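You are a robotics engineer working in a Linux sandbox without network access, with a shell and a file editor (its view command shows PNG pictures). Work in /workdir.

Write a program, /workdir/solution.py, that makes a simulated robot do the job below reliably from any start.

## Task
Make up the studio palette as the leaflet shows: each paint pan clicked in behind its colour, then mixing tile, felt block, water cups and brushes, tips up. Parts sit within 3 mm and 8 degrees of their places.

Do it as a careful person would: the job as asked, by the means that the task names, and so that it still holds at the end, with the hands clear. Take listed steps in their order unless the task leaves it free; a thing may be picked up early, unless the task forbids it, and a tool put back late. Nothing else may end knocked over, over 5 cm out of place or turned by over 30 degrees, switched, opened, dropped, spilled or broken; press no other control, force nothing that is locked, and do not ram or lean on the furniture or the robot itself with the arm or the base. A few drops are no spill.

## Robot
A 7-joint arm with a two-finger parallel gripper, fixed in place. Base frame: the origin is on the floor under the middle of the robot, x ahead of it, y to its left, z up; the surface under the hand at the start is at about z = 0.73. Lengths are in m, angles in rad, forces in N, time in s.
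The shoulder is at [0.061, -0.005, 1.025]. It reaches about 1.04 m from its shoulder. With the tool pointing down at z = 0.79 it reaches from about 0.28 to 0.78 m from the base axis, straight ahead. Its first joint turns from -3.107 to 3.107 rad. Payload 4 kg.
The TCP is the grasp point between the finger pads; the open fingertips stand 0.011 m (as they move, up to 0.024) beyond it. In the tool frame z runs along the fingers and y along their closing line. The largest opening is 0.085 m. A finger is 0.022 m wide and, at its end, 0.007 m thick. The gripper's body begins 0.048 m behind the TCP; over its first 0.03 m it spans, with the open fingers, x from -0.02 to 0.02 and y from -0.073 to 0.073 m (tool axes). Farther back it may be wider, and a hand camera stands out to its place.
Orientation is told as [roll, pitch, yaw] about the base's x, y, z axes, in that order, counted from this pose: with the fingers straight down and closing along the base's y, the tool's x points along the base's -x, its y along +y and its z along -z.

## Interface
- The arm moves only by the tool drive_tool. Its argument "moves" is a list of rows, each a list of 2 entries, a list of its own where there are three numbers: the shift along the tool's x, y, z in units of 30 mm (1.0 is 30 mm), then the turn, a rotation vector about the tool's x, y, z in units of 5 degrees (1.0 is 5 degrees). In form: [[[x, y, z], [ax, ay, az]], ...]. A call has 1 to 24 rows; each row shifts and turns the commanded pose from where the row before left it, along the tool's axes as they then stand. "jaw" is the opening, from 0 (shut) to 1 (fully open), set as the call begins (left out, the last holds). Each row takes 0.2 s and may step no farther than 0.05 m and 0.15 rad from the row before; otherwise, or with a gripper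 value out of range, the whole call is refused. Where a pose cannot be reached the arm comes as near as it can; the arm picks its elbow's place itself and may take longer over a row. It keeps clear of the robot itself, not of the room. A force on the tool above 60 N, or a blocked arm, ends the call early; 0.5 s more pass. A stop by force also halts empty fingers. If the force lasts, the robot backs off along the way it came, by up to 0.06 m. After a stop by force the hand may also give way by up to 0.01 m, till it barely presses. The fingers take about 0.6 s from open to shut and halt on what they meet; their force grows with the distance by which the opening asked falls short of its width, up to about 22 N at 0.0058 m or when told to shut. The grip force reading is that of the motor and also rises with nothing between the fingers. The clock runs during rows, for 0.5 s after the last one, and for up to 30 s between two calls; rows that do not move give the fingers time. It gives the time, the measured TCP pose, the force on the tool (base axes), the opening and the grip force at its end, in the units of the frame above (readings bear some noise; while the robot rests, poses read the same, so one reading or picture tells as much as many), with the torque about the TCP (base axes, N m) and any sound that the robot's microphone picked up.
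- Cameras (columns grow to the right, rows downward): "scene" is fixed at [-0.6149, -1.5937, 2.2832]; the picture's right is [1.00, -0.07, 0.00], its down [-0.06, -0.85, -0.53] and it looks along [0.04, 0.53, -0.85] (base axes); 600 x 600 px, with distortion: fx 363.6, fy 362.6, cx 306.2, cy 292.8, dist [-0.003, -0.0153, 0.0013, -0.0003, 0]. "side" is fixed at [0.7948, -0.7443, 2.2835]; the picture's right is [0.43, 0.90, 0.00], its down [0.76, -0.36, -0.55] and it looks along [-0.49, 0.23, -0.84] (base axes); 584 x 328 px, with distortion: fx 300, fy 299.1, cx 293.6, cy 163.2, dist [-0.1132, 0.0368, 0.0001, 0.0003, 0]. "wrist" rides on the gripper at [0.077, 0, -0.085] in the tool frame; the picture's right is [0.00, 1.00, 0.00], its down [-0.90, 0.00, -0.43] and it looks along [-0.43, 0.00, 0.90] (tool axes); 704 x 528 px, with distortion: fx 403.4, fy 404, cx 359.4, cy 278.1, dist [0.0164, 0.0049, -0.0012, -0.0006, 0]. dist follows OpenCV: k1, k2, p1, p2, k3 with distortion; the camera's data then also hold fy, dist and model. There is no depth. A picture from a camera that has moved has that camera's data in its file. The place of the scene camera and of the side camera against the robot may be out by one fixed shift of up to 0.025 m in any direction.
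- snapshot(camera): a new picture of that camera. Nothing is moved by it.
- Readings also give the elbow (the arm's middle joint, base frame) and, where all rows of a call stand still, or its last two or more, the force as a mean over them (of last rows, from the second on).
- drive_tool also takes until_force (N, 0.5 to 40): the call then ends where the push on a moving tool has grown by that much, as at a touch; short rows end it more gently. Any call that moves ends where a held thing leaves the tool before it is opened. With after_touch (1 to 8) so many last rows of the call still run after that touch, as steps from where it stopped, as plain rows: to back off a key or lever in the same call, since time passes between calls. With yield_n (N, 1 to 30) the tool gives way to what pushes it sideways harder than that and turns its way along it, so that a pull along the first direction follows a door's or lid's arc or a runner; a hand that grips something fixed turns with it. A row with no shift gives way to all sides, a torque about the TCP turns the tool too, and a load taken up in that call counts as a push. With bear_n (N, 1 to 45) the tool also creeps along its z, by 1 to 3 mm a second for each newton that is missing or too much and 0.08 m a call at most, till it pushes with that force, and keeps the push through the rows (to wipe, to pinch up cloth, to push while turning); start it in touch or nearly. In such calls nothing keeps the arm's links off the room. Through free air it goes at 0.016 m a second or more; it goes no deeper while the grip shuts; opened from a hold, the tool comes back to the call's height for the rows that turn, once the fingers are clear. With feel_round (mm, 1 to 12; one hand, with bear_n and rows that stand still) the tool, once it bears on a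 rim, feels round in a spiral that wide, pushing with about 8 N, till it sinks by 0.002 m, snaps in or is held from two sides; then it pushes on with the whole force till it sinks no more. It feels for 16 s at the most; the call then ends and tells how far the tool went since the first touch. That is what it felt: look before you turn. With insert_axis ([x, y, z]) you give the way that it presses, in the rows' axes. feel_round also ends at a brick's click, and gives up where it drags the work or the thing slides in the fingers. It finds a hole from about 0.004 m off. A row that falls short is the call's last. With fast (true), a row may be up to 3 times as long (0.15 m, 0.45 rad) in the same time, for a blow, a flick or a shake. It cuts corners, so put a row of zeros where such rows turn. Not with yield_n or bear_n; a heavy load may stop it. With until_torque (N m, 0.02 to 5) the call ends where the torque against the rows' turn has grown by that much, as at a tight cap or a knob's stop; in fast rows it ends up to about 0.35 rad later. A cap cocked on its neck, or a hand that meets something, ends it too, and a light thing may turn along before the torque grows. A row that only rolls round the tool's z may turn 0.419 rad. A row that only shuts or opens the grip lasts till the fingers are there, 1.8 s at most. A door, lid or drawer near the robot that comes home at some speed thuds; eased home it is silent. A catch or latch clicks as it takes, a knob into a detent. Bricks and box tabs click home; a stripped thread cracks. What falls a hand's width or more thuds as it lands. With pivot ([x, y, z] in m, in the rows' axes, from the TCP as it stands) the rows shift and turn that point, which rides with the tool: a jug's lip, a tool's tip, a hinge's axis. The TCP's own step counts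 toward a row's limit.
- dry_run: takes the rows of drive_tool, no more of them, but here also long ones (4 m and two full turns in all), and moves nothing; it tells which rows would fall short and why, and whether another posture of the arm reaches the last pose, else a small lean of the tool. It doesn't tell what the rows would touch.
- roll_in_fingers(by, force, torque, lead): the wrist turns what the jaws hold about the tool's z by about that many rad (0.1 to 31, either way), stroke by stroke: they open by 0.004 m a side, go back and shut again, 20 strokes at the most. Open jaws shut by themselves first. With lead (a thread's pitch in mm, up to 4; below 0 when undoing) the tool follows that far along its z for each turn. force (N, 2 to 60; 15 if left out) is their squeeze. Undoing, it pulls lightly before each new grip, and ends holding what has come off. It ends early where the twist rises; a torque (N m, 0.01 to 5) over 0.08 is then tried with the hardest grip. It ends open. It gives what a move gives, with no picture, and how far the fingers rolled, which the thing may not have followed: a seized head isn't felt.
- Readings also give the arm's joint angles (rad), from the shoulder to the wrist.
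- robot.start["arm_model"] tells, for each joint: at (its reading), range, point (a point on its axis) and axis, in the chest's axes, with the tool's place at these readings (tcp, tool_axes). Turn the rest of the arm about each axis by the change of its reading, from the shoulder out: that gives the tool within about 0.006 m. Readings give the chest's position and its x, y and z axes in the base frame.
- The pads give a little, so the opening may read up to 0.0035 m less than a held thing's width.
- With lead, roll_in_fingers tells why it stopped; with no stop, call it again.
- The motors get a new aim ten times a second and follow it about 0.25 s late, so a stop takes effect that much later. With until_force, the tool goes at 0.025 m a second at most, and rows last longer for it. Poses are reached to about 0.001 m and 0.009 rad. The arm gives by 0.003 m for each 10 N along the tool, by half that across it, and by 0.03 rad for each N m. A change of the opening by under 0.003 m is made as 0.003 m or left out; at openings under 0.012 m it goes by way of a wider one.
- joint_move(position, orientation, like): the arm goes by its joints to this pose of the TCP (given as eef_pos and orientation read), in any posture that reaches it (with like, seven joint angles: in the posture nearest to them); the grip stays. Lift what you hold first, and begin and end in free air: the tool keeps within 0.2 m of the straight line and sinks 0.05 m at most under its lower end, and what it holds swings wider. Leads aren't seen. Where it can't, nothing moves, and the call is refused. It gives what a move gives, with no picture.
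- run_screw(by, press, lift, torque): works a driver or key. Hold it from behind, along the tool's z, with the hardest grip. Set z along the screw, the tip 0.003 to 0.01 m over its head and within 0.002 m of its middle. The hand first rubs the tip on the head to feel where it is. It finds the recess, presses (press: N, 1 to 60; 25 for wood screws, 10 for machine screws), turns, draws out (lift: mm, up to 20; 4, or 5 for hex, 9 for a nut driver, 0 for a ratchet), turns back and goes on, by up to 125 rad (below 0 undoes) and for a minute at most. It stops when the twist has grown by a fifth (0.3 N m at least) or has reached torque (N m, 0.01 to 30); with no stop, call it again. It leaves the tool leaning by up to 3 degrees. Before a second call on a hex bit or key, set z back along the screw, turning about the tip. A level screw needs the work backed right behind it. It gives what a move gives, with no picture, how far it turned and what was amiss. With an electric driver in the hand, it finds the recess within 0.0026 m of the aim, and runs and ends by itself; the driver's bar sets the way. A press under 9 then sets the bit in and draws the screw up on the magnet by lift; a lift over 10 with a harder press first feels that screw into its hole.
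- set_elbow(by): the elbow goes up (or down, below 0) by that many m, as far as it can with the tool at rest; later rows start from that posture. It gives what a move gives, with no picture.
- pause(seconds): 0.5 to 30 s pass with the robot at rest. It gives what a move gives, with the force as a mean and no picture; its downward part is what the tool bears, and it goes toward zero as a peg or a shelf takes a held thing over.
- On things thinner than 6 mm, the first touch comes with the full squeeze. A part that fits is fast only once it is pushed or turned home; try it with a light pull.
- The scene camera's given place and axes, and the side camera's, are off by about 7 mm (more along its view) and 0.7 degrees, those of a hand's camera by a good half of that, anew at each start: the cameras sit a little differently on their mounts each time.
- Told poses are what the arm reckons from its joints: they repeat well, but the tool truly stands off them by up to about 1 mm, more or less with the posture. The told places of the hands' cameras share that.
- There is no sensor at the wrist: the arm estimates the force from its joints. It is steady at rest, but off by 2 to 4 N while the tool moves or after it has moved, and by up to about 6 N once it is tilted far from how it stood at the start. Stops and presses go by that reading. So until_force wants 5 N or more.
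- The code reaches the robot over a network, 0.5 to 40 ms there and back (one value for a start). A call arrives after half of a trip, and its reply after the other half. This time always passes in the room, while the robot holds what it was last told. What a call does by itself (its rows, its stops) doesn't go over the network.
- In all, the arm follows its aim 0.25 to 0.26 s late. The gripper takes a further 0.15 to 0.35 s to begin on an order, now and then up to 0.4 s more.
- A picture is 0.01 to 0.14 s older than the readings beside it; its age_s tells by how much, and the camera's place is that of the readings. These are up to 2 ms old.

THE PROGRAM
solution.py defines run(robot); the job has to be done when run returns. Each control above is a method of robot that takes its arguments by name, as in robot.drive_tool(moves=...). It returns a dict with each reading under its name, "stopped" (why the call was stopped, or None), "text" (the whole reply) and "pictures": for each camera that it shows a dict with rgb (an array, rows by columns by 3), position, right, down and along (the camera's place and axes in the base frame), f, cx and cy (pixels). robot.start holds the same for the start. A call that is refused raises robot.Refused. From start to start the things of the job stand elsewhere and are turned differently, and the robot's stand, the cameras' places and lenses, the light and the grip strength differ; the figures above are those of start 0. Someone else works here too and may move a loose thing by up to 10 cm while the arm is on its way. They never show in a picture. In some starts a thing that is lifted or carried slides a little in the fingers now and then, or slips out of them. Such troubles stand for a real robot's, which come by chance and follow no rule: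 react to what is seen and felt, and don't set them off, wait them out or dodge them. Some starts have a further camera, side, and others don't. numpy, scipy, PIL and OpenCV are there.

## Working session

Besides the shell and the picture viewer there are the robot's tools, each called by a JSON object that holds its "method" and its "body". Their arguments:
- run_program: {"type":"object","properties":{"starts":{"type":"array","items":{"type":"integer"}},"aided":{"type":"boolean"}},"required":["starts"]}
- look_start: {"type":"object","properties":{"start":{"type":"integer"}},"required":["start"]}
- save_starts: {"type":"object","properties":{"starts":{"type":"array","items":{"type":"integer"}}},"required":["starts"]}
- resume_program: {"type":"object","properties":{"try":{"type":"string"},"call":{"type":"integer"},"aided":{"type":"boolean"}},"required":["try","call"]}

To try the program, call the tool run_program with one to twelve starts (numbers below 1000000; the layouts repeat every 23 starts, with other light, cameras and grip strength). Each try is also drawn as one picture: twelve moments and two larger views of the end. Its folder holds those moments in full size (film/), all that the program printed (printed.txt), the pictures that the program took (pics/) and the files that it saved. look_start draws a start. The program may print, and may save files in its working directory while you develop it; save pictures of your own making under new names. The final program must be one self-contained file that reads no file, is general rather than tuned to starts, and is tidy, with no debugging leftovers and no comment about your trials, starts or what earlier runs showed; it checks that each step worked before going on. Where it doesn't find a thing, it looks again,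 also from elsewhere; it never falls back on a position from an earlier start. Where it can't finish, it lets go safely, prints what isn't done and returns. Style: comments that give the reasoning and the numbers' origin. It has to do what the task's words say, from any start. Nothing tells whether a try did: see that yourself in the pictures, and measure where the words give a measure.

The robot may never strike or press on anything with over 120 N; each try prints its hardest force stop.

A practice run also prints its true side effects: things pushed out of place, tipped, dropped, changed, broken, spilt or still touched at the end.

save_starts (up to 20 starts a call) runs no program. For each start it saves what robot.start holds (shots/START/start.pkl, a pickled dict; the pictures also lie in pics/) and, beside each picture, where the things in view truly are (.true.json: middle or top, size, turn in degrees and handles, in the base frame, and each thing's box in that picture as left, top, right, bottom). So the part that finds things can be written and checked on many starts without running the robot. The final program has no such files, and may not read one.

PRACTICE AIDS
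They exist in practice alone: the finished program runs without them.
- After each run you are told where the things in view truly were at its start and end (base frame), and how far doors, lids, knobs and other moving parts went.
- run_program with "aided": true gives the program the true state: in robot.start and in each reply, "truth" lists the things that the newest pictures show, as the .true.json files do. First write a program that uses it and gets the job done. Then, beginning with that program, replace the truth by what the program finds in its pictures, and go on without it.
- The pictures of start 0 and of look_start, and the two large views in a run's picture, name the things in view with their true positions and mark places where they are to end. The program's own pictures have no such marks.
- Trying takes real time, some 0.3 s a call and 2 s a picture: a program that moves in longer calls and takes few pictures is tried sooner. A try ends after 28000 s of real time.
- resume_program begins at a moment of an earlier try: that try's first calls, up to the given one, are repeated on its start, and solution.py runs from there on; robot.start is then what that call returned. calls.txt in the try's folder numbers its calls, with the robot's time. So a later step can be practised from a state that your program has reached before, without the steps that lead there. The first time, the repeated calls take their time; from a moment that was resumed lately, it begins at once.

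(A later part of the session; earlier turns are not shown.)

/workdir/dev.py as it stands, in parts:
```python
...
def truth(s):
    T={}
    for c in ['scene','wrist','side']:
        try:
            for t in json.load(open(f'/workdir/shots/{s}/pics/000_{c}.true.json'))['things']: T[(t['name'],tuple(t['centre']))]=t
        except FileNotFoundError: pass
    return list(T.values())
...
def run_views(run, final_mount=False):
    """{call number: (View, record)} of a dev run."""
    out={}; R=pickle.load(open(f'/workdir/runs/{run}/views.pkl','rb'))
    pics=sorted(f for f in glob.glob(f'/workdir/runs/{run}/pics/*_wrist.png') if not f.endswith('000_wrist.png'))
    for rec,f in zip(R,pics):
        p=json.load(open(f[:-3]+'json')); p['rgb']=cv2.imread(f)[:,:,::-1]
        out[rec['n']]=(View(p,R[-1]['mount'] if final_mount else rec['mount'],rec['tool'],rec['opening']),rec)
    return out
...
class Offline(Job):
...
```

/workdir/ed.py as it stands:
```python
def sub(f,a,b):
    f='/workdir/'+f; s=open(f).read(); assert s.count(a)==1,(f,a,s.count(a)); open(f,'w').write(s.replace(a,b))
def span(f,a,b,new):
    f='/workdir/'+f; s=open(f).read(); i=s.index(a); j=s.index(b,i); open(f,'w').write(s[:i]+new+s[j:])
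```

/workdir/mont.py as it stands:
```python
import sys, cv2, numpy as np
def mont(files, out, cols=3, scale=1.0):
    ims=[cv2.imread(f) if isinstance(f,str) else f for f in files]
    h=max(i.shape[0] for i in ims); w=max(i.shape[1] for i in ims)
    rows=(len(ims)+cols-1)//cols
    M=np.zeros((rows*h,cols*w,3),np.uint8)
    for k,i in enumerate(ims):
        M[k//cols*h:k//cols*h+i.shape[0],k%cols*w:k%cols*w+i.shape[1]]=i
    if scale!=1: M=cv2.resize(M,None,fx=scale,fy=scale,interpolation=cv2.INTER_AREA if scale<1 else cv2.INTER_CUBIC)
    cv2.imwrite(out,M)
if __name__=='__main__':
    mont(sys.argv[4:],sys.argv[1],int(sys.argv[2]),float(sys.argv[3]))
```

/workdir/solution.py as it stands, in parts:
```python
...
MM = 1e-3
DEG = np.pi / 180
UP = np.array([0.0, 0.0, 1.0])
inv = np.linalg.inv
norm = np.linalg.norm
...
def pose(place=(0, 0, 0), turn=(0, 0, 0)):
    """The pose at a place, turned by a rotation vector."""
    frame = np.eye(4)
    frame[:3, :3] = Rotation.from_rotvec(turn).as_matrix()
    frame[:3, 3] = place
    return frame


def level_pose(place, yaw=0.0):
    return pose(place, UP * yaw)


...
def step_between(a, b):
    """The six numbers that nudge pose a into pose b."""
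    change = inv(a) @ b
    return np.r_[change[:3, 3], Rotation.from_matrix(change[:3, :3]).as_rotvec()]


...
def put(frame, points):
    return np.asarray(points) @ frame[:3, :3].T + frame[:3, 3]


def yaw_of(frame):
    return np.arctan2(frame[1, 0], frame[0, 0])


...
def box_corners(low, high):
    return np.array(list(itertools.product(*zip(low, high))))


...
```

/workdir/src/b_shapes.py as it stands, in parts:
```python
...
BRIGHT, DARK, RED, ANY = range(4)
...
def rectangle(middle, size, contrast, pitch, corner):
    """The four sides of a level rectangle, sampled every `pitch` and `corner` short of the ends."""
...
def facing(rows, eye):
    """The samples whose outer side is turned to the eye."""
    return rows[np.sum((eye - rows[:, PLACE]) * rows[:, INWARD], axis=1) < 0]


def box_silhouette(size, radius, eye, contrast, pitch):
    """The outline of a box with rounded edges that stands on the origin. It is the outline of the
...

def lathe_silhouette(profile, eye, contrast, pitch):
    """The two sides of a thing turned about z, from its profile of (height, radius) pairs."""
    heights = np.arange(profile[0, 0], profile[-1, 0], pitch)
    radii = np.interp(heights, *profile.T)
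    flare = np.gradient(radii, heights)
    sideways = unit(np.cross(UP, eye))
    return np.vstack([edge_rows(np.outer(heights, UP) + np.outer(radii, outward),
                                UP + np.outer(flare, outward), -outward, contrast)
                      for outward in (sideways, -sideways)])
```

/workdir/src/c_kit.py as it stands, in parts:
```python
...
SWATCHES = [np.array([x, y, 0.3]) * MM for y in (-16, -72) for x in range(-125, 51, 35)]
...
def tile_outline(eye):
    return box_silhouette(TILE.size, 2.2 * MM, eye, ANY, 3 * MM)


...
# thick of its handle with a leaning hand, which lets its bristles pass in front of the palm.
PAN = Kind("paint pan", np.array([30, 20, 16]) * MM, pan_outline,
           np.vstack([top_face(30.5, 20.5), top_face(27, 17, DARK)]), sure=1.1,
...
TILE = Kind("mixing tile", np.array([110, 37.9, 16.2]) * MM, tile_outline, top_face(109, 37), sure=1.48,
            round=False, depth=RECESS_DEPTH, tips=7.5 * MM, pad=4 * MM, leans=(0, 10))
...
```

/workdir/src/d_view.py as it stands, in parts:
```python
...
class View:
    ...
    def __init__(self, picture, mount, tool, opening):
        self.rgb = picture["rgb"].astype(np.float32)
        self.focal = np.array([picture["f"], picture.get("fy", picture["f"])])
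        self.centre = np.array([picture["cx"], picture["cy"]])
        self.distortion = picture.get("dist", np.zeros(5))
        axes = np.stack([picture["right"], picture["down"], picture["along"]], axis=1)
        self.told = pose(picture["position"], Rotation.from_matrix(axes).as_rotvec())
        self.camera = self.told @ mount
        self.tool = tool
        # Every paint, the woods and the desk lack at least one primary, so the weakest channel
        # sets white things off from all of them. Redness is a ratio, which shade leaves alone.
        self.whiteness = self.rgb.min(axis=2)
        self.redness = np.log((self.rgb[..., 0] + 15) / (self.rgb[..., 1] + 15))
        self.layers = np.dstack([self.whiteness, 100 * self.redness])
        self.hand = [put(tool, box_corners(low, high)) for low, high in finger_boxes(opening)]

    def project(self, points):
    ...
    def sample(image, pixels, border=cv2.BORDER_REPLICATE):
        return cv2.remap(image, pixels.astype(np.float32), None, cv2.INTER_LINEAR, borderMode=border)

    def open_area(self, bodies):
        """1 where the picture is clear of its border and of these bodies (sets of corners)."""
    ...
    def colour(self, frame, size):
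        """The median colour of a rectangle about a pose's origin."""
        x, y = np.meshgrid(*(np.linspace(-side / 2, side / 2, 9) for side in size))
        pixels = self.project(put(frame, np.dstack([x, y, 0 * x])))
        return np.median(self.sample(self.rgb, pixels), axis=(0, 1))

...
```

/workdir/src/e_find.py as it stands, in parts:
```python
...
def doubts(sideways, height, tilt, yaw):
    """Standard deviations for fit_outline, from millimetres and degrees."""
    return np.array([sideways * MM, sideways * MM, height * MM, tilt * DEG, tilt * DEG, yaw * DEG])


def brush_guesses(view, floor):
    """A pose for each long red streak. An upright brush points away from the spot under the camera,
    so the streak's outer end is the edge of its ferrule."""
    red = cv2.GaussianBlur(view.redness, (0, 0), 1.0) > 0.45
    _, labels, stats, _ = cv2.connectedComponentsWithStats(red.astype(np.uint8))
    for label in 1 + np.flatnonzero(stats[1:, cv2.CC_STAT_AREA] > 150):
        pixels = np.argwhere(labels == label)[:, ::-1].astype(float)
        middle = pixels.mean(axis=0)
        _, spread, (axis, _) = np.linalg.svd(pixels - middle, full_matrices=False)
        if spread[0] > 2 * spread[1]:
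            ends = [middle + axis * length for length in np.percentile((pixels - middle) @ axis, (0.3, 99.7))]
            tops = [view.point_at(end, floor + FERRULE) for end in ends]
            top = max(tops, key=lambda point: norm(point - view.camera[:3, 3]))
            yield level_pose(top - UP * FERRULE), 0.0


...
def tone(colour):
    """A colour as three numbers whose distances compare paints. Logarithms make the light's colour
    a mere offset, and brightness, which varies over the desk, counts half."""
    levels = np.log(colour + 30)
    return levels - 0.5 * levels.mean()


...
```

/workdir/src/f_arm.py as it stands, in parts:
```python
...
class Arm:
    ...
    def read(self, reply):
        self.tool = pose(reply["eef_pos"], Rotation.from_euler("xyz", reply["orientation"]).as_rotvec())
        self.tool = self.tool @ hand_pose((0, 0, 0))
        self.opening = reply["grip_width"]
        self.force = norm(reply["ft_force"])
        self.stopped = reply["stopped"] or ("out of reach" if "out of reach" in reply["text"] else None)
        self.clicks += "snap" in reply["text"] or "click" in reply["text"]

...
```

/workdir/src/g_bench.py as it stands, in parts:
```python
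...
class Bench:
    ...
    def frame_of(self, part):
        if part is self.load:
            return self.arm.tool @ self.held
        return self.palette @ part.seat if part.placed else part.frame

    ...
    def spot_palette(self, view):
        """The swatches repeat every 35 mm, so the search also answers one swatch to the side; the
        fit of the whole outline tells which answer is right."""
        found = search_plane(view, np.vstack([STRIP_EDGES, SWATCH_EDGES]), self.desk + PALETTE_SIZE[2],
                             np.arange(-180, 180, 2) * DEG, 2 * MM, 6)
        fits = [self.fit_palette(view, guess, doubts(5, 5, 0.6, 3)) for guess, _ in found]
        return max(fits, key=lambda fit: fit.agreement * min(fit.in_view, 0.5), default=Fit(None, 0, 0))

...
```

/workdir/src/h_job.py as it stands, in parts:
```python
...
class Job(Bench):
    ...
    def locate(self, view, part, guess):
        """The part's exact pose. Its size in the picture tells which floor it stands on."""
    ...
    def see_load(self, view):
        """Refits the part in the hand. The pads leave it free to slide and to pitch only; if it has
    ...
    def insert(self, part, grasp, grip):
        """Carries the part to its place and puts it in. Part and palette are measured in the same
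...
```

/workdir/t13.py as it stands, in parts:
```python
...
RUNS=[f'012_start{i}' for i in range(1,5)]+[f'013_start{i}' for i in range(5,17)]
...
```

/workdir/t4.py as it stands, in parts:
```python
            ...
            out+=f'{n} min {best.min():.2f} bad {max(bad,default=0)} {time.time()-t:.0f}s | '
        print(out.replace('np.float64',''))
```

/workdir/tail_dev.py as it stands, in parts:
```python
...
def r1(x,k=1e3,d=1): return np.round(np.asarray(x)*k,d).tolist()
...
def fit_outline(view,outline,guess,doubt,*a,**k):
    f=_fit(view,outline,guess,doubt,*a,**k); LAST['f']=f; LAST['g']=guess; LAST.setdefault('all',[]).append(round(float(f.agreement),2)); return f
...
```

View /workdir/v/a.png

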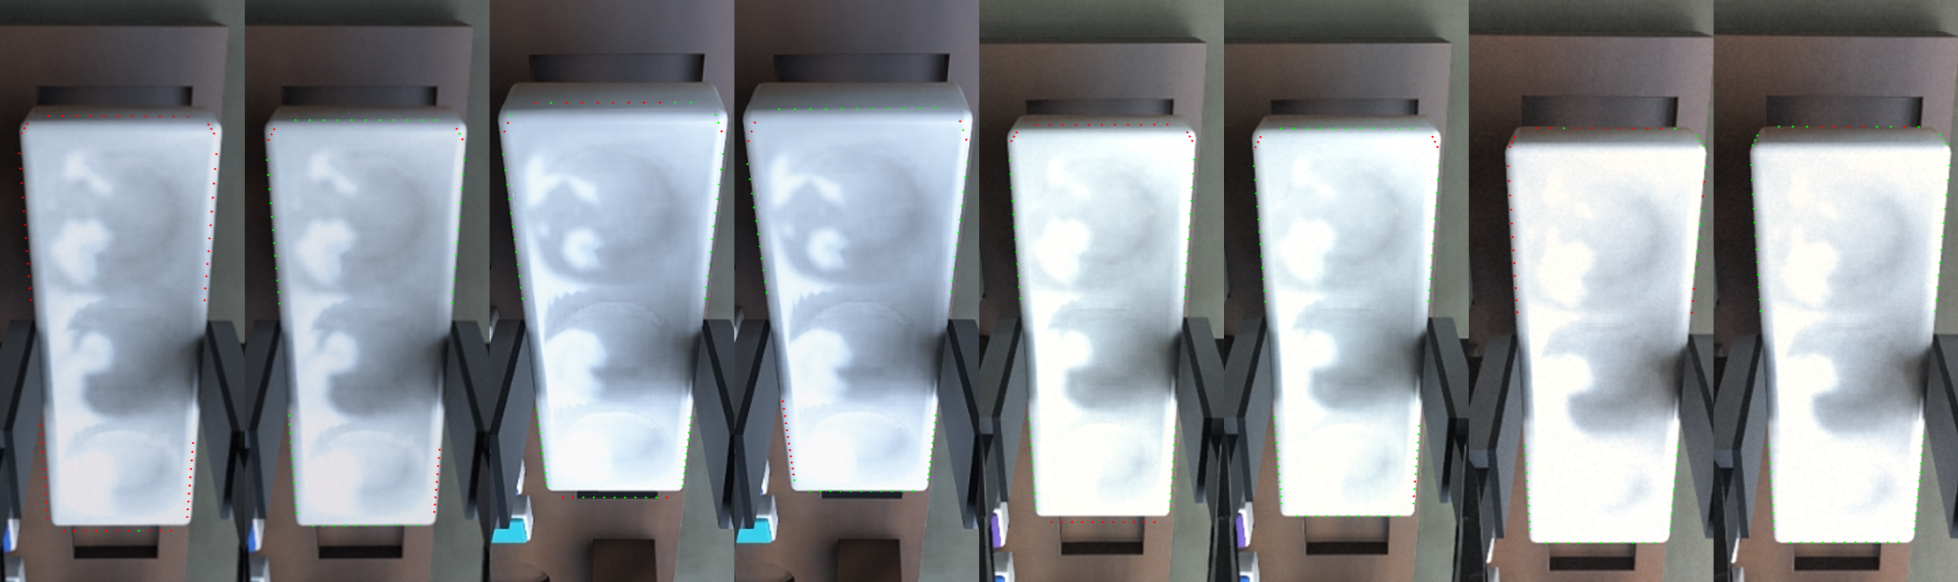

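```bash
cd /workdir && python - <<'E'
from ed import *
sub('src/d_view.py',"""        # sets white things off from all of them. Redness is a ratio, which shade leaves alone.
        self.whiteness = self.rgb.min(axis=2)
        self.redness = np.log((self.rgb[..., 0] + 15) / (self.rgb[..., 1] + 15))
        self.layers = np.dstack([self.whiteness, 100 * self.redness])
""","""        # sets white things off from all of them. Red less green does that for the brushes.
        self.whiteness = self.rgb.min(axis=2)
        self.layers = np.dstack([self.whiteness, self.rgb[..., 0] - self.rgb[..., 1]])
""")
sub('src/e_find.py',"""    red = cv2.GaussianBlur(view.redness, (0, 0), 1.0) > 0.45
""","""    smooth = cv2.GaussianBlur(view.rgb, (0, 0), 1.0) + 15
    red = smooth[..., 0] > 1.57 * smooth[..., 1]
""")
sub('src/b_shapes.py',"""def lathe_silhouette(""","""def box_creases(size, radius, eye, pitch):
    \"\"\"Where a white box's top meets the sides that the eye sees, which lie in shade.\"\"\"
    inset = radius * (1 - np.sqrt(0.5))
    rows = rectangle(UP * (size[2] - inset), size[:2] - 2 * inset, BRIGHT, pitch, radius)
    return facing(rows, eye)


def lathe_silhouette(""")
sub('src/c_kit.py',"""    return box_silhouette(TILE.size, 2.2 * MM, eye, ANY, 3 * MM)
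""","""    return np.vstack([box_silhouette(TILE.size, 2.2 * MM, eye, ANY, 3 * MM),
                      box_creases(TILE.size, 2.2 * MM, eye, 3 * MM)])
""")
E
cat > t14.py <<'E'
from dev import *
import dev,sys
from t13 import RUNS
old=lambda eye: box_silhouette(TILE.size, 2.2 * MM, eye, ANY, 3 * MM)
def mk(contrast,pitch=3*MM,inset=0.29):
    def f(eye):
        i=2.2*MM*inset
        rows=facing(rectangle(UP*(TILE.size[2]-i),TILE.size[:2]-2*i,contrast,pitch,2.2*MM),eye)
        s=box_silhouette(TILE.size, 2.2 * MM, eye, ANY, 3 * MM)
        return np.vstack([s,rows])
    return f
def toponly(eye):
    r=mk(BRIGHT)(eye); return r[r[:,2]>TILE.size[2]-2.5*MM]
opts={'old':old,'both':mk(BRIGHT),'both1.5':mk(BRIGHT,1.5*MM),'top':toponly}
for run in RUNS:
    V=list(run_views(run).items())
    i=next(i for i,(n,(v,rec)) in enumerate(V) if rec['load']=='mixing tile')
    (_,(v0,r0)),(_,(v1,r1))=V[i-1],V[i]
    t=[t for t in r0['truth'] if 'tile' in t['name']][0]
    s=run[4:].ljust(8)
    for name,o in opts.items():
        TILE.outline=o
        j=Offline(r0); p=j.parts[12]
        old_frame=r1['parts'][12][0]
        try: f=j.locate(v0,p,level_pose(p.frame[:3,3],yaw_of(old_frame)))
        except Trouble: s+=f' | {name} FAIL'; continue
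        j1=Offline(r1); d=inv(old_frame)@f; j1.held=j1.held@d; j1.held[1,3]=0; h=j1.held; j1.see_load(v1); e=step_between(h,j1.held)*1e3
        s+=f' | {name} {np.round((f[:2,3]-t["centre"][:2])*1e3,1)} x{e[0]:.1f} z{e[2]:.1f} p{e[4]:.0f}'
    print(s)
E
python t14.py
```

```text
start1   | old [-0.  -1.6] x0.5 z-0.9 p33 | both [-0.2  1.3] x0.7 z-0.3 p2 | both1.5 [-0.2  1.4] x0.2 z-0.2 p-4 | top [-0.2  1.4] x0.1 z-0.1 p-3
start2   | old [0.  0.2] x0.1 z-4.7 p0 | both [-0.   0.2] x0.0 z-4.8 p-3 | both1.5 [-0.   0.8] x0.2 z-4.9 p-10 | top [-0.   0.9] x0.1 z-4.9 p-8
start3   | old [0.2 0.8] x0.6 z0.0 p8 | both [0.2 0.8] x-0.2 z0.2 p-1 | both1.5 [0.1 1.5] x0.5 z-0.0 p-0 | top [0.1 1.5] x-0.0 z0.1 p-6
start4   | old [ 0.6 -0.3] x-0.0 z-0.0 p3 | both [ 0.6 -0.3] x-0.0 z-0.0 p1 | both1.5 [0.7 0.5] x0.7 z-0.3 p1 | top [0.7 0.4] x-0.2 z-0.1 p-4
start5   | old [ 0.3 -0.3] x-0.5 z0.4 p0 | both [ 0.3 -0.3] x-0.5 z0.4 p-1 | both1.5 [0.3 0.5] x0.3 z0.1 p-1 | top [0.3 0.5] x0.2 z0.1 p-0
start6   | old [-0.2 -0.1] x0.0 z0.4 p2 | both [-0.2 -0. ] x0.0 z0.4 p0 | both1.5 [-0.2  0.1] x0.2 z0.4 p-0 | top [-0.1  2.7] x0.2 z0.2 p11
start7   | old [-0.1 -0.1] x-0.4 z0.2 p1 | both [-0.1 -0.1] x-0.4 z0.1 p-1 | both1.5 [-0.3  0.5] x0.2 z-0.0 p-1 | top [-0.3  0.6] x0.3 z-0.0 p0
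start8   | old [-0.1  0. ] x0.4 z0.3 p10 | both [-0.1  0. ] x-0.7 z0.4 p-6 | both1.5 [-0.1  0.9] x0.0 z0.2 p-6 | top [-0.1  0.8] x-0.0 z0.2 p-5
start9   | old [ 1.6 -0.1] x-0.3 z0.3 p3 | both [ 1.6 -0. ] x-0.4 z0.3 p2 | both1.5 [1.5 0.6] x0.3 z0.2 p1 | top [1.5 0.7] x0.3 z0.1 p1
start10  | old [-0.1 -0.2] x-0.0 z-0.0 p3 | both [-0.1 -0.2] x-0.1 z-0.1 p0 | both1.5 [-0.2  0.5] x0.6 z-0.2 p0 | top [-0.2  0.5] x0.6 z-0.2 p1
start11  | old [-0.2 -3.7] x-2.8 z0.2 p9 | both [0.  0.1] x-0.2 z0.3 p-1 | both1.5 [0.1 0.4] x-0.0 z0.3 p-2 | top [0.1 0.8] x0.3 z0.1 p-1
start12  | old [ 1.1 -1.3] x-0.1 z0.6 p5 | both [ 1.  -0.4] x0.7 z0.2 p2 | both1.5 [ 1.  -0.4] x0.7 z0.2 p1 | top [ 1.  -0.4] x0.6 z0.3 p2
start13  | old [-0.2  1.1] x0.0 z-3.2 p13 | both [-0.3  1.1] x-0.3 z-3.2 p8 | both1.5 [-0.4  1.9] x0.5 z-3.9 p-0 | top [-0.4  1.9] x-0.0 z-3.1 p10
start14  | old [ 0.7 -1.6] x0.8 z-0.4 p23 | both [0.5 0.6] x0.8 z-0.1 p-0 | both1.5 [0.5 0.6] x0.3 z0.2 p-6 | top [0.5 0.7] x0.2 z0.2 p-5
start15  | old [-0.7 -2.1] x0.3 z-0.3 p23 | both [-0.6 -0.4] x-0.3 z0.4 p-1 | both1.5 [-0.6  0.5] x0.6 z0.1 p-1 | top [-0.6  0.5] x-0.0 z0.3 p-7
start16  | old [ 2.  -2.1] x0.5 z-0.7 p30 | both [ 2. -0.] x-0.2 z0.2 p2 | both1.5 [2.  0.7] x0.5 z-0.1 p2 | top [2.  0.7] x-0.1 z0.1 p-3
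```

```bash
cd /workdir && python - <<'E'
s=open('t14.py').read()
s=s.replace("def mk(contrast,pitch=3*MM,inset=0.29):","def mk(contrast,pitch=3*MM,th=45):").replace("i=2.2*MM*inset","i=2.2*MM*(1-np.sin(th*DEG)); b=2.2*MM*(1-np.cos(th*DEG))").replace("TILE.size[2]-i","TILE.size[2]-b")
s=s.replace("opts={'old':old,'both':mk(BRIGHT),'both1.5':mk(BRIGHT,1.5*MM),'top':toponly}","opts={str(t):mk(BRIGHT,3*MM,t) for t in (65,55,45,30)}; S={}")
s=s.replace("        s+=f' | {name} {np.round","        ag=fit_outline(v1,o,j1.frame_of(j1.load),doubts(1,1,1,1),v1.hand).agreement; S.setdefault(name,[]).append([(f[1,3]-t['centre'][1])*1e3,e[0],e[4],ag])\n        s+=f' | {name} {np.round")
s=s.replace("    print(s)","for k,a in S.items(): print(k,np.round(np.mean(a,0),2),np.round(np.std(a,0),2),np.round(np.min(a,0),2),np.round(np.max(a,0),2))")
open('t14.py','w').write(s)
E
python t14.py
```

```text
65 [ 0.16 -0.01  0.84  0.9 ] [0.49 0.17 3.49 0.02] [-0.9  -0.32 -3.37  0.84] [ 1.28  0.35 10.37  0.95]
55 [0.24 0.13 3.24 0.89] [0.5  0.28 2.78 0.04] [-0.64 -0.3  -3.72  0.83] [ 1.34  0.61 10.45  0.97]
45 [ 0.16 -0.07  0.18  0.88] [0.52 0.43 2.86 0.04] [-0.38 -0.73 -6.36  0.8 ] [1.34 0.82 7.62 0.94]
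30 [0.06 0.09 3.26 0.82] [0.78 0.71 6.85 0.04] [-1.65 -0.51 -4.77  0.77] [ 2.44  2.34 23.36  0.91]
```

```bash
cd /workdir && python - <<'E'
from ed import *
span('src/b_shapes.py','def box_creases','def lathe_silhouette','''def box_creases(size, radius, eye, pitch):
    """Where a white box's top meets the sides that the eye sees, which lie in shade. The light
    falls off about 60 degrees down the rounded edge."""
    inset, drop = radius * (1 - np.sin(60 * DEG)), radius * (1 - np.cos(60 * DEG))
    return facing(rectangle(UP * (size[2] - drop), size[:2] - 2 * inset, BRIGHT, pitch, radius), eye)


''')
E
cat > t15.py <<'E'
from dev import *
from t13 import RUNS
NAMES='yellow orange red pink purple blue teal green brown black ochre grey'.split()
np.set_printoptions(linewidth=200,suppress=True)
def swatches(j,views):
    C=[]
    for v in views:
        fit=j.spot_palette(v); area=v.open_area(v.hand); row=[]
        for s in SWATCHES:
            f=fit.frame@pose(s); px=v.project(put(f,box_corners((-9*MM,-3*MM,0),(9*MM,3*MM,0))))
            ok=v.sample(area,px[None],cv2.BORDER_CONSTANT).min()>0.99
            row.append(tone(v.colour(f,(18*MM,6*MM))) if ok else np.full(3,np.nan))
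        C.append(row)
    return np.array(C)
for run in RUNS:
    V=list(run_views(run,True).values())
    i=next(i for i,(v,r) in enumerate(V) if r['parts'][0][3] is not None)
    j=Offline(V[i][1]); j.rack=None
    C=swatches(j,[v for v,r in V[i-4:i-1]]); S=np.nanmedian(C,0)
    rec=next(r for v,r in V if r['parts'][0][0] is not None)
    P=np.array([p[3] for p in rec['parts'][:12]])
    cost=((S[:,None]-P[None])**2).sum(2); r,c=linear_sum_assignment(cost); best=cost[r,c].sum()
    second=[]
    for k in range(12):
        cc=cost.copy(); cc[k,c[k]]=1e3; a,b=linear_sum_assignment(cc); second.append((cc[a,b].sum()-best,NAMES[k]))
    PP=norm(P[:,None]-P[None],axis=2)+np.eye(12)*9
    print(run[4:].ljust(8),'seen',(~np.isnan(C[...,0])).sum(0).min(),'same',(c==np.arange(12)).all(),'own max',np.sqrt(cost[r,c]).max().round(2),NAMES[cost[r,c].argmax()],'margin',np.round(min(second)[0],3),min(second)[1],'pan-pan min',PP.min().round(2),'view spread',np.nanmax(norm(C-S,axis=2)).round(2))
E
python t15.py
```

```text
start1   seen 2 same True own max 1.01 teal margin 0.086 ochre pan-pan min 0.21 view spread 0.07
start2   seen 2 same True own max 0.88 teal margin 0.256 ochre pan-pan min 0.32 view spread 0.06
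start3   seen 2 same True own max 0.96 teal margin 0.219 orange pan-pan min 0.32 view spread 0.13
start4   seen 1 same True own max 0.87 teal margin 0.297 brown pan-pan min 0.32 view spread 0.09
start5   seen 1 same True own max 1.0 teal margin 0.206 ochre pan-pan min 0.32 view spread 0.06
start6   seen 2 same True own max 0.86 teal margin 0.251 ochre pan-pan min 0.33 view spread 0.08
start7   seen 2 same True own max 0.96 teal margin 0.167 ochre pan-pan min 0.32 view spread 0.06
start8   seen 2 same True own max 1.09 teal margin 0.029 ochre pan-pan min 0.19 view spread 0.02
start9   seen 2 same True own max 0.9 teal margin 0.252 orange pan-pan min 0.33 view spread 0.13
start10  seen 2 same True own max 0.91 teal margin 0.287 ochre pan-pan min 0.32 view spread 0.09
start11  seen 1 same False own max 0.92 teal margin 0.283 brown pan-pan min 0.32 view spread 0.09
start12  seen 2 same True own max 0.87 teal margin 0.304 orange pan-pan min 0.32 view spread 0.09
start13  seen 2 same True own max 0.93 teal margin 0.236 ochre pan-pan min 0.33 view spread 0.04
start14  seen 1 same True own max 0.9 teal margin 0.209 ochre pan-pan min 0.33 view spread 0.07
start15  seen 1 same True own max 0.94 teal margin 0.178 ochre pan-pan min 0.33 view spread 0.06
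start16  seen 1 same False own max 0.84 teal margin 0.27 brown pan-pan min 0.31 view spread 0.15
```

```bash
cd /workdir && cat > t16.py <<'E'
from dev import *
from t13 import RUNS
import dev
NAMES='yellow orange red pink purple blue teal green brown black ochre grey'.split()
D={}
for run in RUNS:
    V=list(run_views(run,True).values())
    i=next(i for i,(v,r) in enumerate(V) if r['parts'][0][3] is not None)
    j=Offline(V[i][1]); j.rack=None; C=[]
    for v,_ in V[i-4:i-1]:
        fit=j.spot_palette(v); area=v.open_area(v.hand); row=[]
        for s in SWATCHES:
            f=fit.frame@pose(s); px=v.project(put(f,box_corners((-9*MM,-3*MM,0),(9*MM,3*MM,0))))
            ok=v.sample(area,px[None],cv2.BORDER_CONSTANT).min()>0.99
            row.append(v.colour(f,(18*MM,6*MM)) if ok else np.full(3,np.nan))
        C.append(row)
    S=np.nanmedian(C,0)
    k=next(k for k,(v,r) in enumerate(V) if r['parts'][0][0] is not None); rec=V[k][1]
    # true identity
    T={t['name'].split()[0]:np.array(t['centre']) for t in truth(int(run.split('start')[1])) if 'paint pan' in t['name']}
    for v,r in V[:k+3]:
        for t in r['truth'] or []:
            if 'paint pan' in t['name']: T.setdefault(t['name'].split()[0],np.array(t['centre']))
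    F=[p[0] for p in rec['parts'][:12]]
    order=[]
    for q,nm in enumerate(NAMES):
        order.append(min(range(12),key=lambda a:norm(F[a][:2,3]-T[nm][:2])) if nm in T else None)
    rest=[a for a in range(12) if a not in order]
    for q in range(12):
        if order[q] is None: order[q]=q if q in rest else rest[0]; rest.remove(order[q])
    F=[F[a] for a in order]
    P=[];H=[]
    for f in F:
        top=f@pose(UP*16*MM); got=[]
        for v,r in V[i:k]:
            px=v.project(put(top,box_corners((-15*MM,-10*MM,0),(15*MM,10*MM,0))))
            if v.sample(v.open_area(v.hand),px[None],cv2.BORDER_CONSTANT).min()>0.99: got.append(v.colour(top,(18*MM,12*MM)))
        P.append(got[0] if got else np.full(3,np.nan))
        v=min((v for v,r in V[k:] if not r['load']),key=lambda v:norm(v.tool[:3,3]-f[:3,3]-UP*0.07))
        H.append(v.colour(top,(18*MM,12*MM)) if norm(v.tool[:2,3]-f[:2,3])<0.02 else np.full(3,np.nan))
    D[run]=(S,np.array(P),np.array(H))
pickle.dump(D,open('colours.pkl','wb'))
im=np.vstack([np.vstack([np.nan_to_num(x)[None] for x in d]+[np.zeros((1,12,3))]) for d in D.values()])
im=np.hstack([im[:32],np.zeros((32,1,3)),im[32:]])
cv2.imwrite('v/a.png',cv2.resize(im[:,:,::-1].astype(np.uint8),None,fx=40,fy=20,interpolation=cv2.INTER_NEAREST))
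np.set_printoptions(linewidth=220,suppress=True)
for run in ['013_start8','013_start12']:
    for x in D[run]: print(x.round().astype(int).tolist())
E
python t16.py
```

```text
[[255, 254, 101], [254, 167, 63], [255, 40, 38], [254, 193, 254], [140, 86, 231], [38, 138, 254], [1, 235, 245], [83, 195, 46], [137, 71, 30], [31, 33, 37], [219, 168, 49], [192, 199, 215]]
[[254, 254, 84], [254, 158, 84], [230, 65, 67], [255, 168, 234], [135, 103, 200], [63, 118, 216], [76, 228, 239], [96, 165, 80], [132, 91, 77], [86, 87, 93], [195, 153, 81], [167, 170, 180]]
[[248, 216, 60], [254, 144, 79], [202, 60, 61], [254, 151, 213], [104, 80, 155], [65, 112, 200], [65, 192, 203], [90, 153, 76], [133, 94, 81], [81, 81, 86], [186, 146, 80], [152, 155, 165]]
[[249, 243, 24], [250, 128, 8], [224, 23, 23], [253, 150, 229], [99, 66, 197], [4, 109, 232], [0, 184, 206], [56, 151, 34], [96, 54, 21], [19, 23, 28], [163, 136, 39], [144, 162, 183]]
[[210, 202, 53], [216, 114, 58], [159, 47, 51], [214, 124, 186], [88, 74, 155], [41, 86, 170], [48, 170, 189], [63, 125, 62], [86, 65, 57], [56, 63, 70], [133, 112, 62], [112, 128, 143]]
[[207, 197, 54], [221, 118, 63], [156, 49, 52], [198, 114, 170], [83, 70, 145], [53, 100, 190], [52, 174, 192], [60, 114, 58], [89, 69, 62], [48, 54, 60], [137, 116, 67], [103, 117, 131]]
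```

View /workdir/v/a.png

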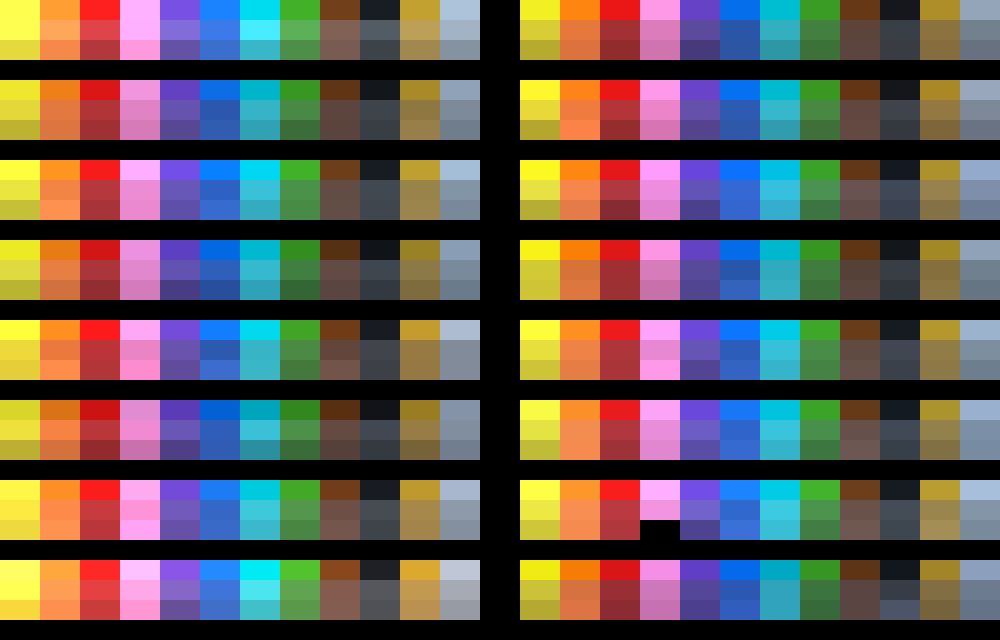

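```bash
cd /workdir && cat > t17.py <<'E'
from dev import *
D=pickle.load(open('colours.pkl','rb'))
NAMES='yellow orange red pink purple blue teal green brown black ochre grey'.split()
def glossy(s,g,v): return 255*(g*(s/255)**2.2+v)**(1/2.2)
def feat(c,off,w): l=np.log(c+off); return l-(1-w)*l.mean(-1,keepdims=True)
def score(g,v,off,w,verbose=False):
    out=[]
    for run,(S,P,H) in D.items():
        for Q in (P,np.where(np.isnan(H),P,H)):
            Q=np.where(np.isnan(Q),H,Q)
            cost=((feat(glossy(S,g,v),off,w)[:,None]-feat(Q,off,w)[None])**2).sum(2)
            d=np.diag(cost); F=feat(Q,off,w); sep=((F[:,None]-F[None])**2).sum(2)+np.eye(12)*1e-9
            swap=(cost+cost.T-d[:,None]-d[None])/(2*sep)+np.eye(12)*9
            nn=(cost+np.eye(12)*9).min(0)
            out.append((swap.min(),np.sqrt(d/nn).max(),np.sqrt(d.max()),np.sqrt(nn.min()),(linear_sum_assignment(cost)[1]==np.arange(12)).all()))
            if verbose: print(run,np.round(out[-1],2),NAMES[(d/nn).argmax()],NAMES[(cost+np.eye(12)*9).argmin(0)[(d/nn).argmax()]])
    o=np.array(out); return o[:,0].min().round(2),o[:,1].max().round(2),o[:,2].max().round(2),o[:,3].min().round(2),o[:,4].mean()
print('old',score(1,0,30,.5))
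R=[]
for g in (.5,.6,.7):
  for v in (.02,.035,.05):
    for off in (10,30,100):
      for w in (.25,.35,.5): R.append(((g,v,off,w),score(g,v,off,w)))
for r in sorted(R,key=lambda r:r[1][1])[:8]: print(r)
E
python t17.py | sed 's/np.float64//g'
```

```text
old ((-0.24), (4.2), (1.09), (0.11), (0.96875))
((0.6, 0.035, 100, 0.5), ((0.21), (0.89), (0.23), (0.07), (1.0)))
((0.6, 0.05, 100, 0.5), ((0.24), (0.9), (0.25), (0.06), (1.0)))
((0.6, 0.05, 100, 0.35), ((0.18), (0.92), (0.25), (0.06), (1.0)))
((0.5, 0.05, 100, 0.35), ((0.2), (0.95), (0.27), (0.05), (1.0)))
((0.7, 0.035, 100, 0.5), ((0.2), (0.95), (0.22), (0.09), (1.0)))
((0.7, 0.05, 100, 0.5), ((0.23), (0.95), (0.24), (0.08), (1.0)))
((0.7, 0.05, 100, 0.35), ((0.16), (0.97), (0.23), (0.07), (1.0)))
((0.5, 0.05, 30, 0.35), ((0.12), (0.98), (0.4), (0.07), (1.0)))
```

```bash
cd /workdir && cat >> t17.py <<'E'
def worst(F,n=5):
    W=[]
    for run,(S,P,H) in D.items():
        for Q in (P,np.where(np.isnan(H),P,H)):
            Q=np.where(np.isnan(Q),H,Q); a,b=F(S,Q)
            for i in range(12):
                for k in range(i):
                    ds,dp=a[i]-a[k],b[i]-b[k]; W.append((round(ds@dp/norm(ds)/norm(dp),2),round(ds@dp/(dp@dp),2),run[4:],NAMES[i],NAMES[k]))
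    print(sorted(W)[:n])
worst(lambda S,Q:(feat(glossy(S,.6,.05),100,.5),feat(Q,100,.5)))
worst(lambda S,Q:(feat(glossy(S,.6,.05),100,1),feat(Q,100,1)))
worst(lambda S,Q:(feat(S,30,.5),feat(Q,30,.5)))
E
python t17.py | sed 's/np.float64//g' | tail -3
```

```text
[((0.44), (0.24), 'start8', 'ochre', 'yellow'), ((0.71), (0.5), 'start8', 'orange', 'yellow'), ((0.72), (0.74), 'start16', 'black', 'green'), ((0.74), (0.48), 'start16', 'black', 'brown'), ((0.77), (0.47), 'start8', 'ochre', 'yellow')]
[((0.25), (0.29), 'start16', 'black', 'green'), ((0.26), (0.19), 'start16', 'black', 'brown'), ((0.42), (0.43), 'start10', 'orange', 'yellow'), ((0.48), (0.49), 'start3', 'orange', 'yellow'), ((0.55), (0.57), 'start14', 'orange', 'yellow')]
[((-0.26), (-0.24), 'start8', 'ochre', 'yellow'), ((0.22), (0.24), 'start8', 'ochre', 'yellow'), ((0.28), (0.25), 'start8', 'orange', 'yellow'), ((0.32), (0.21), 'start1', 'ochre', 'yellow'), ((0.35), (0.37), 'start3', 'orange', 'yellow')]
```

```bash
cd /workdir && python - <<'E'
import cv2,numpy as np,glob
ims=[]
for s in (0,3,7,12,15,20):
    f=glob.glob(f'shots/{s}/pics/000_side.png')
    im=cv2.imread(f'shots/{s}/pics/000_scene.png')
    ims.append(cv2.resize(im[120:330,380:590],None,fx=2.4,fy=2.4,interpolation=cv2.INTER_CUBIC))
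cv2.imwrite('v/a.png',np.vstack([np.hstack(ims[:3]),np.hstack(ims[3:])]))
E
python - <<'E'
import sys; sys.path.insert(0,'/workdir')
from dev import *
for s in (0,12):
    print([(t['name'],t['centre'],t.get('size')) for t in truth(s) if 'pan' not in t['name'] or 'tray' in t['name']])
E
```

```text
[('studio palette', [0.566, 0.063, 0.751], [0.31, 0.176, 0.042]), ('water cup', [0.666, -0.184, 0.757], [0.04, 0.04, 0.038]), ('mop brush', [0.709, -0.196, 0.805], [0.012, 0.012, 0.135]), ('water cup', [0.64, -0.265, 0.757], [0.04, 0.04, 0.038]), ('mop brush', [0.703, -0.266, 0.805], [0.012, 0.012, 0.135]), ('mixing tile', [0.583, -0.221, 0.746], [0.11, 0.038, 0.016]), ('felt blotting block', [0.511, -0.195, 0.749], [0.046, 0.032, 0.022])]
[('studio palette', [0.54, 0.073, 0.751], [0.31, 0.176, 0.042]), ('water cup', [0.63, -0.156, 0.757], [0.04, 0.04, 0.038]), ('mop brush', [0.688, -0.166, 0.805], [0.012, 0.012, 0.135]), ('water cup', [0.63, -0.245, 0.757], [0.04, 0.04, 0.038]), ('mop brush', [0.693, -0.236, 0.805], [0.012, 0.012, 0.135]), ('mixing tile', [0.566, -0.209, 0.746], [0.11, 0.038, 0.016]), ('felt blotting block', [0.5, -0.195, 0.749], [0.046, 0.032, 0.022])]
```

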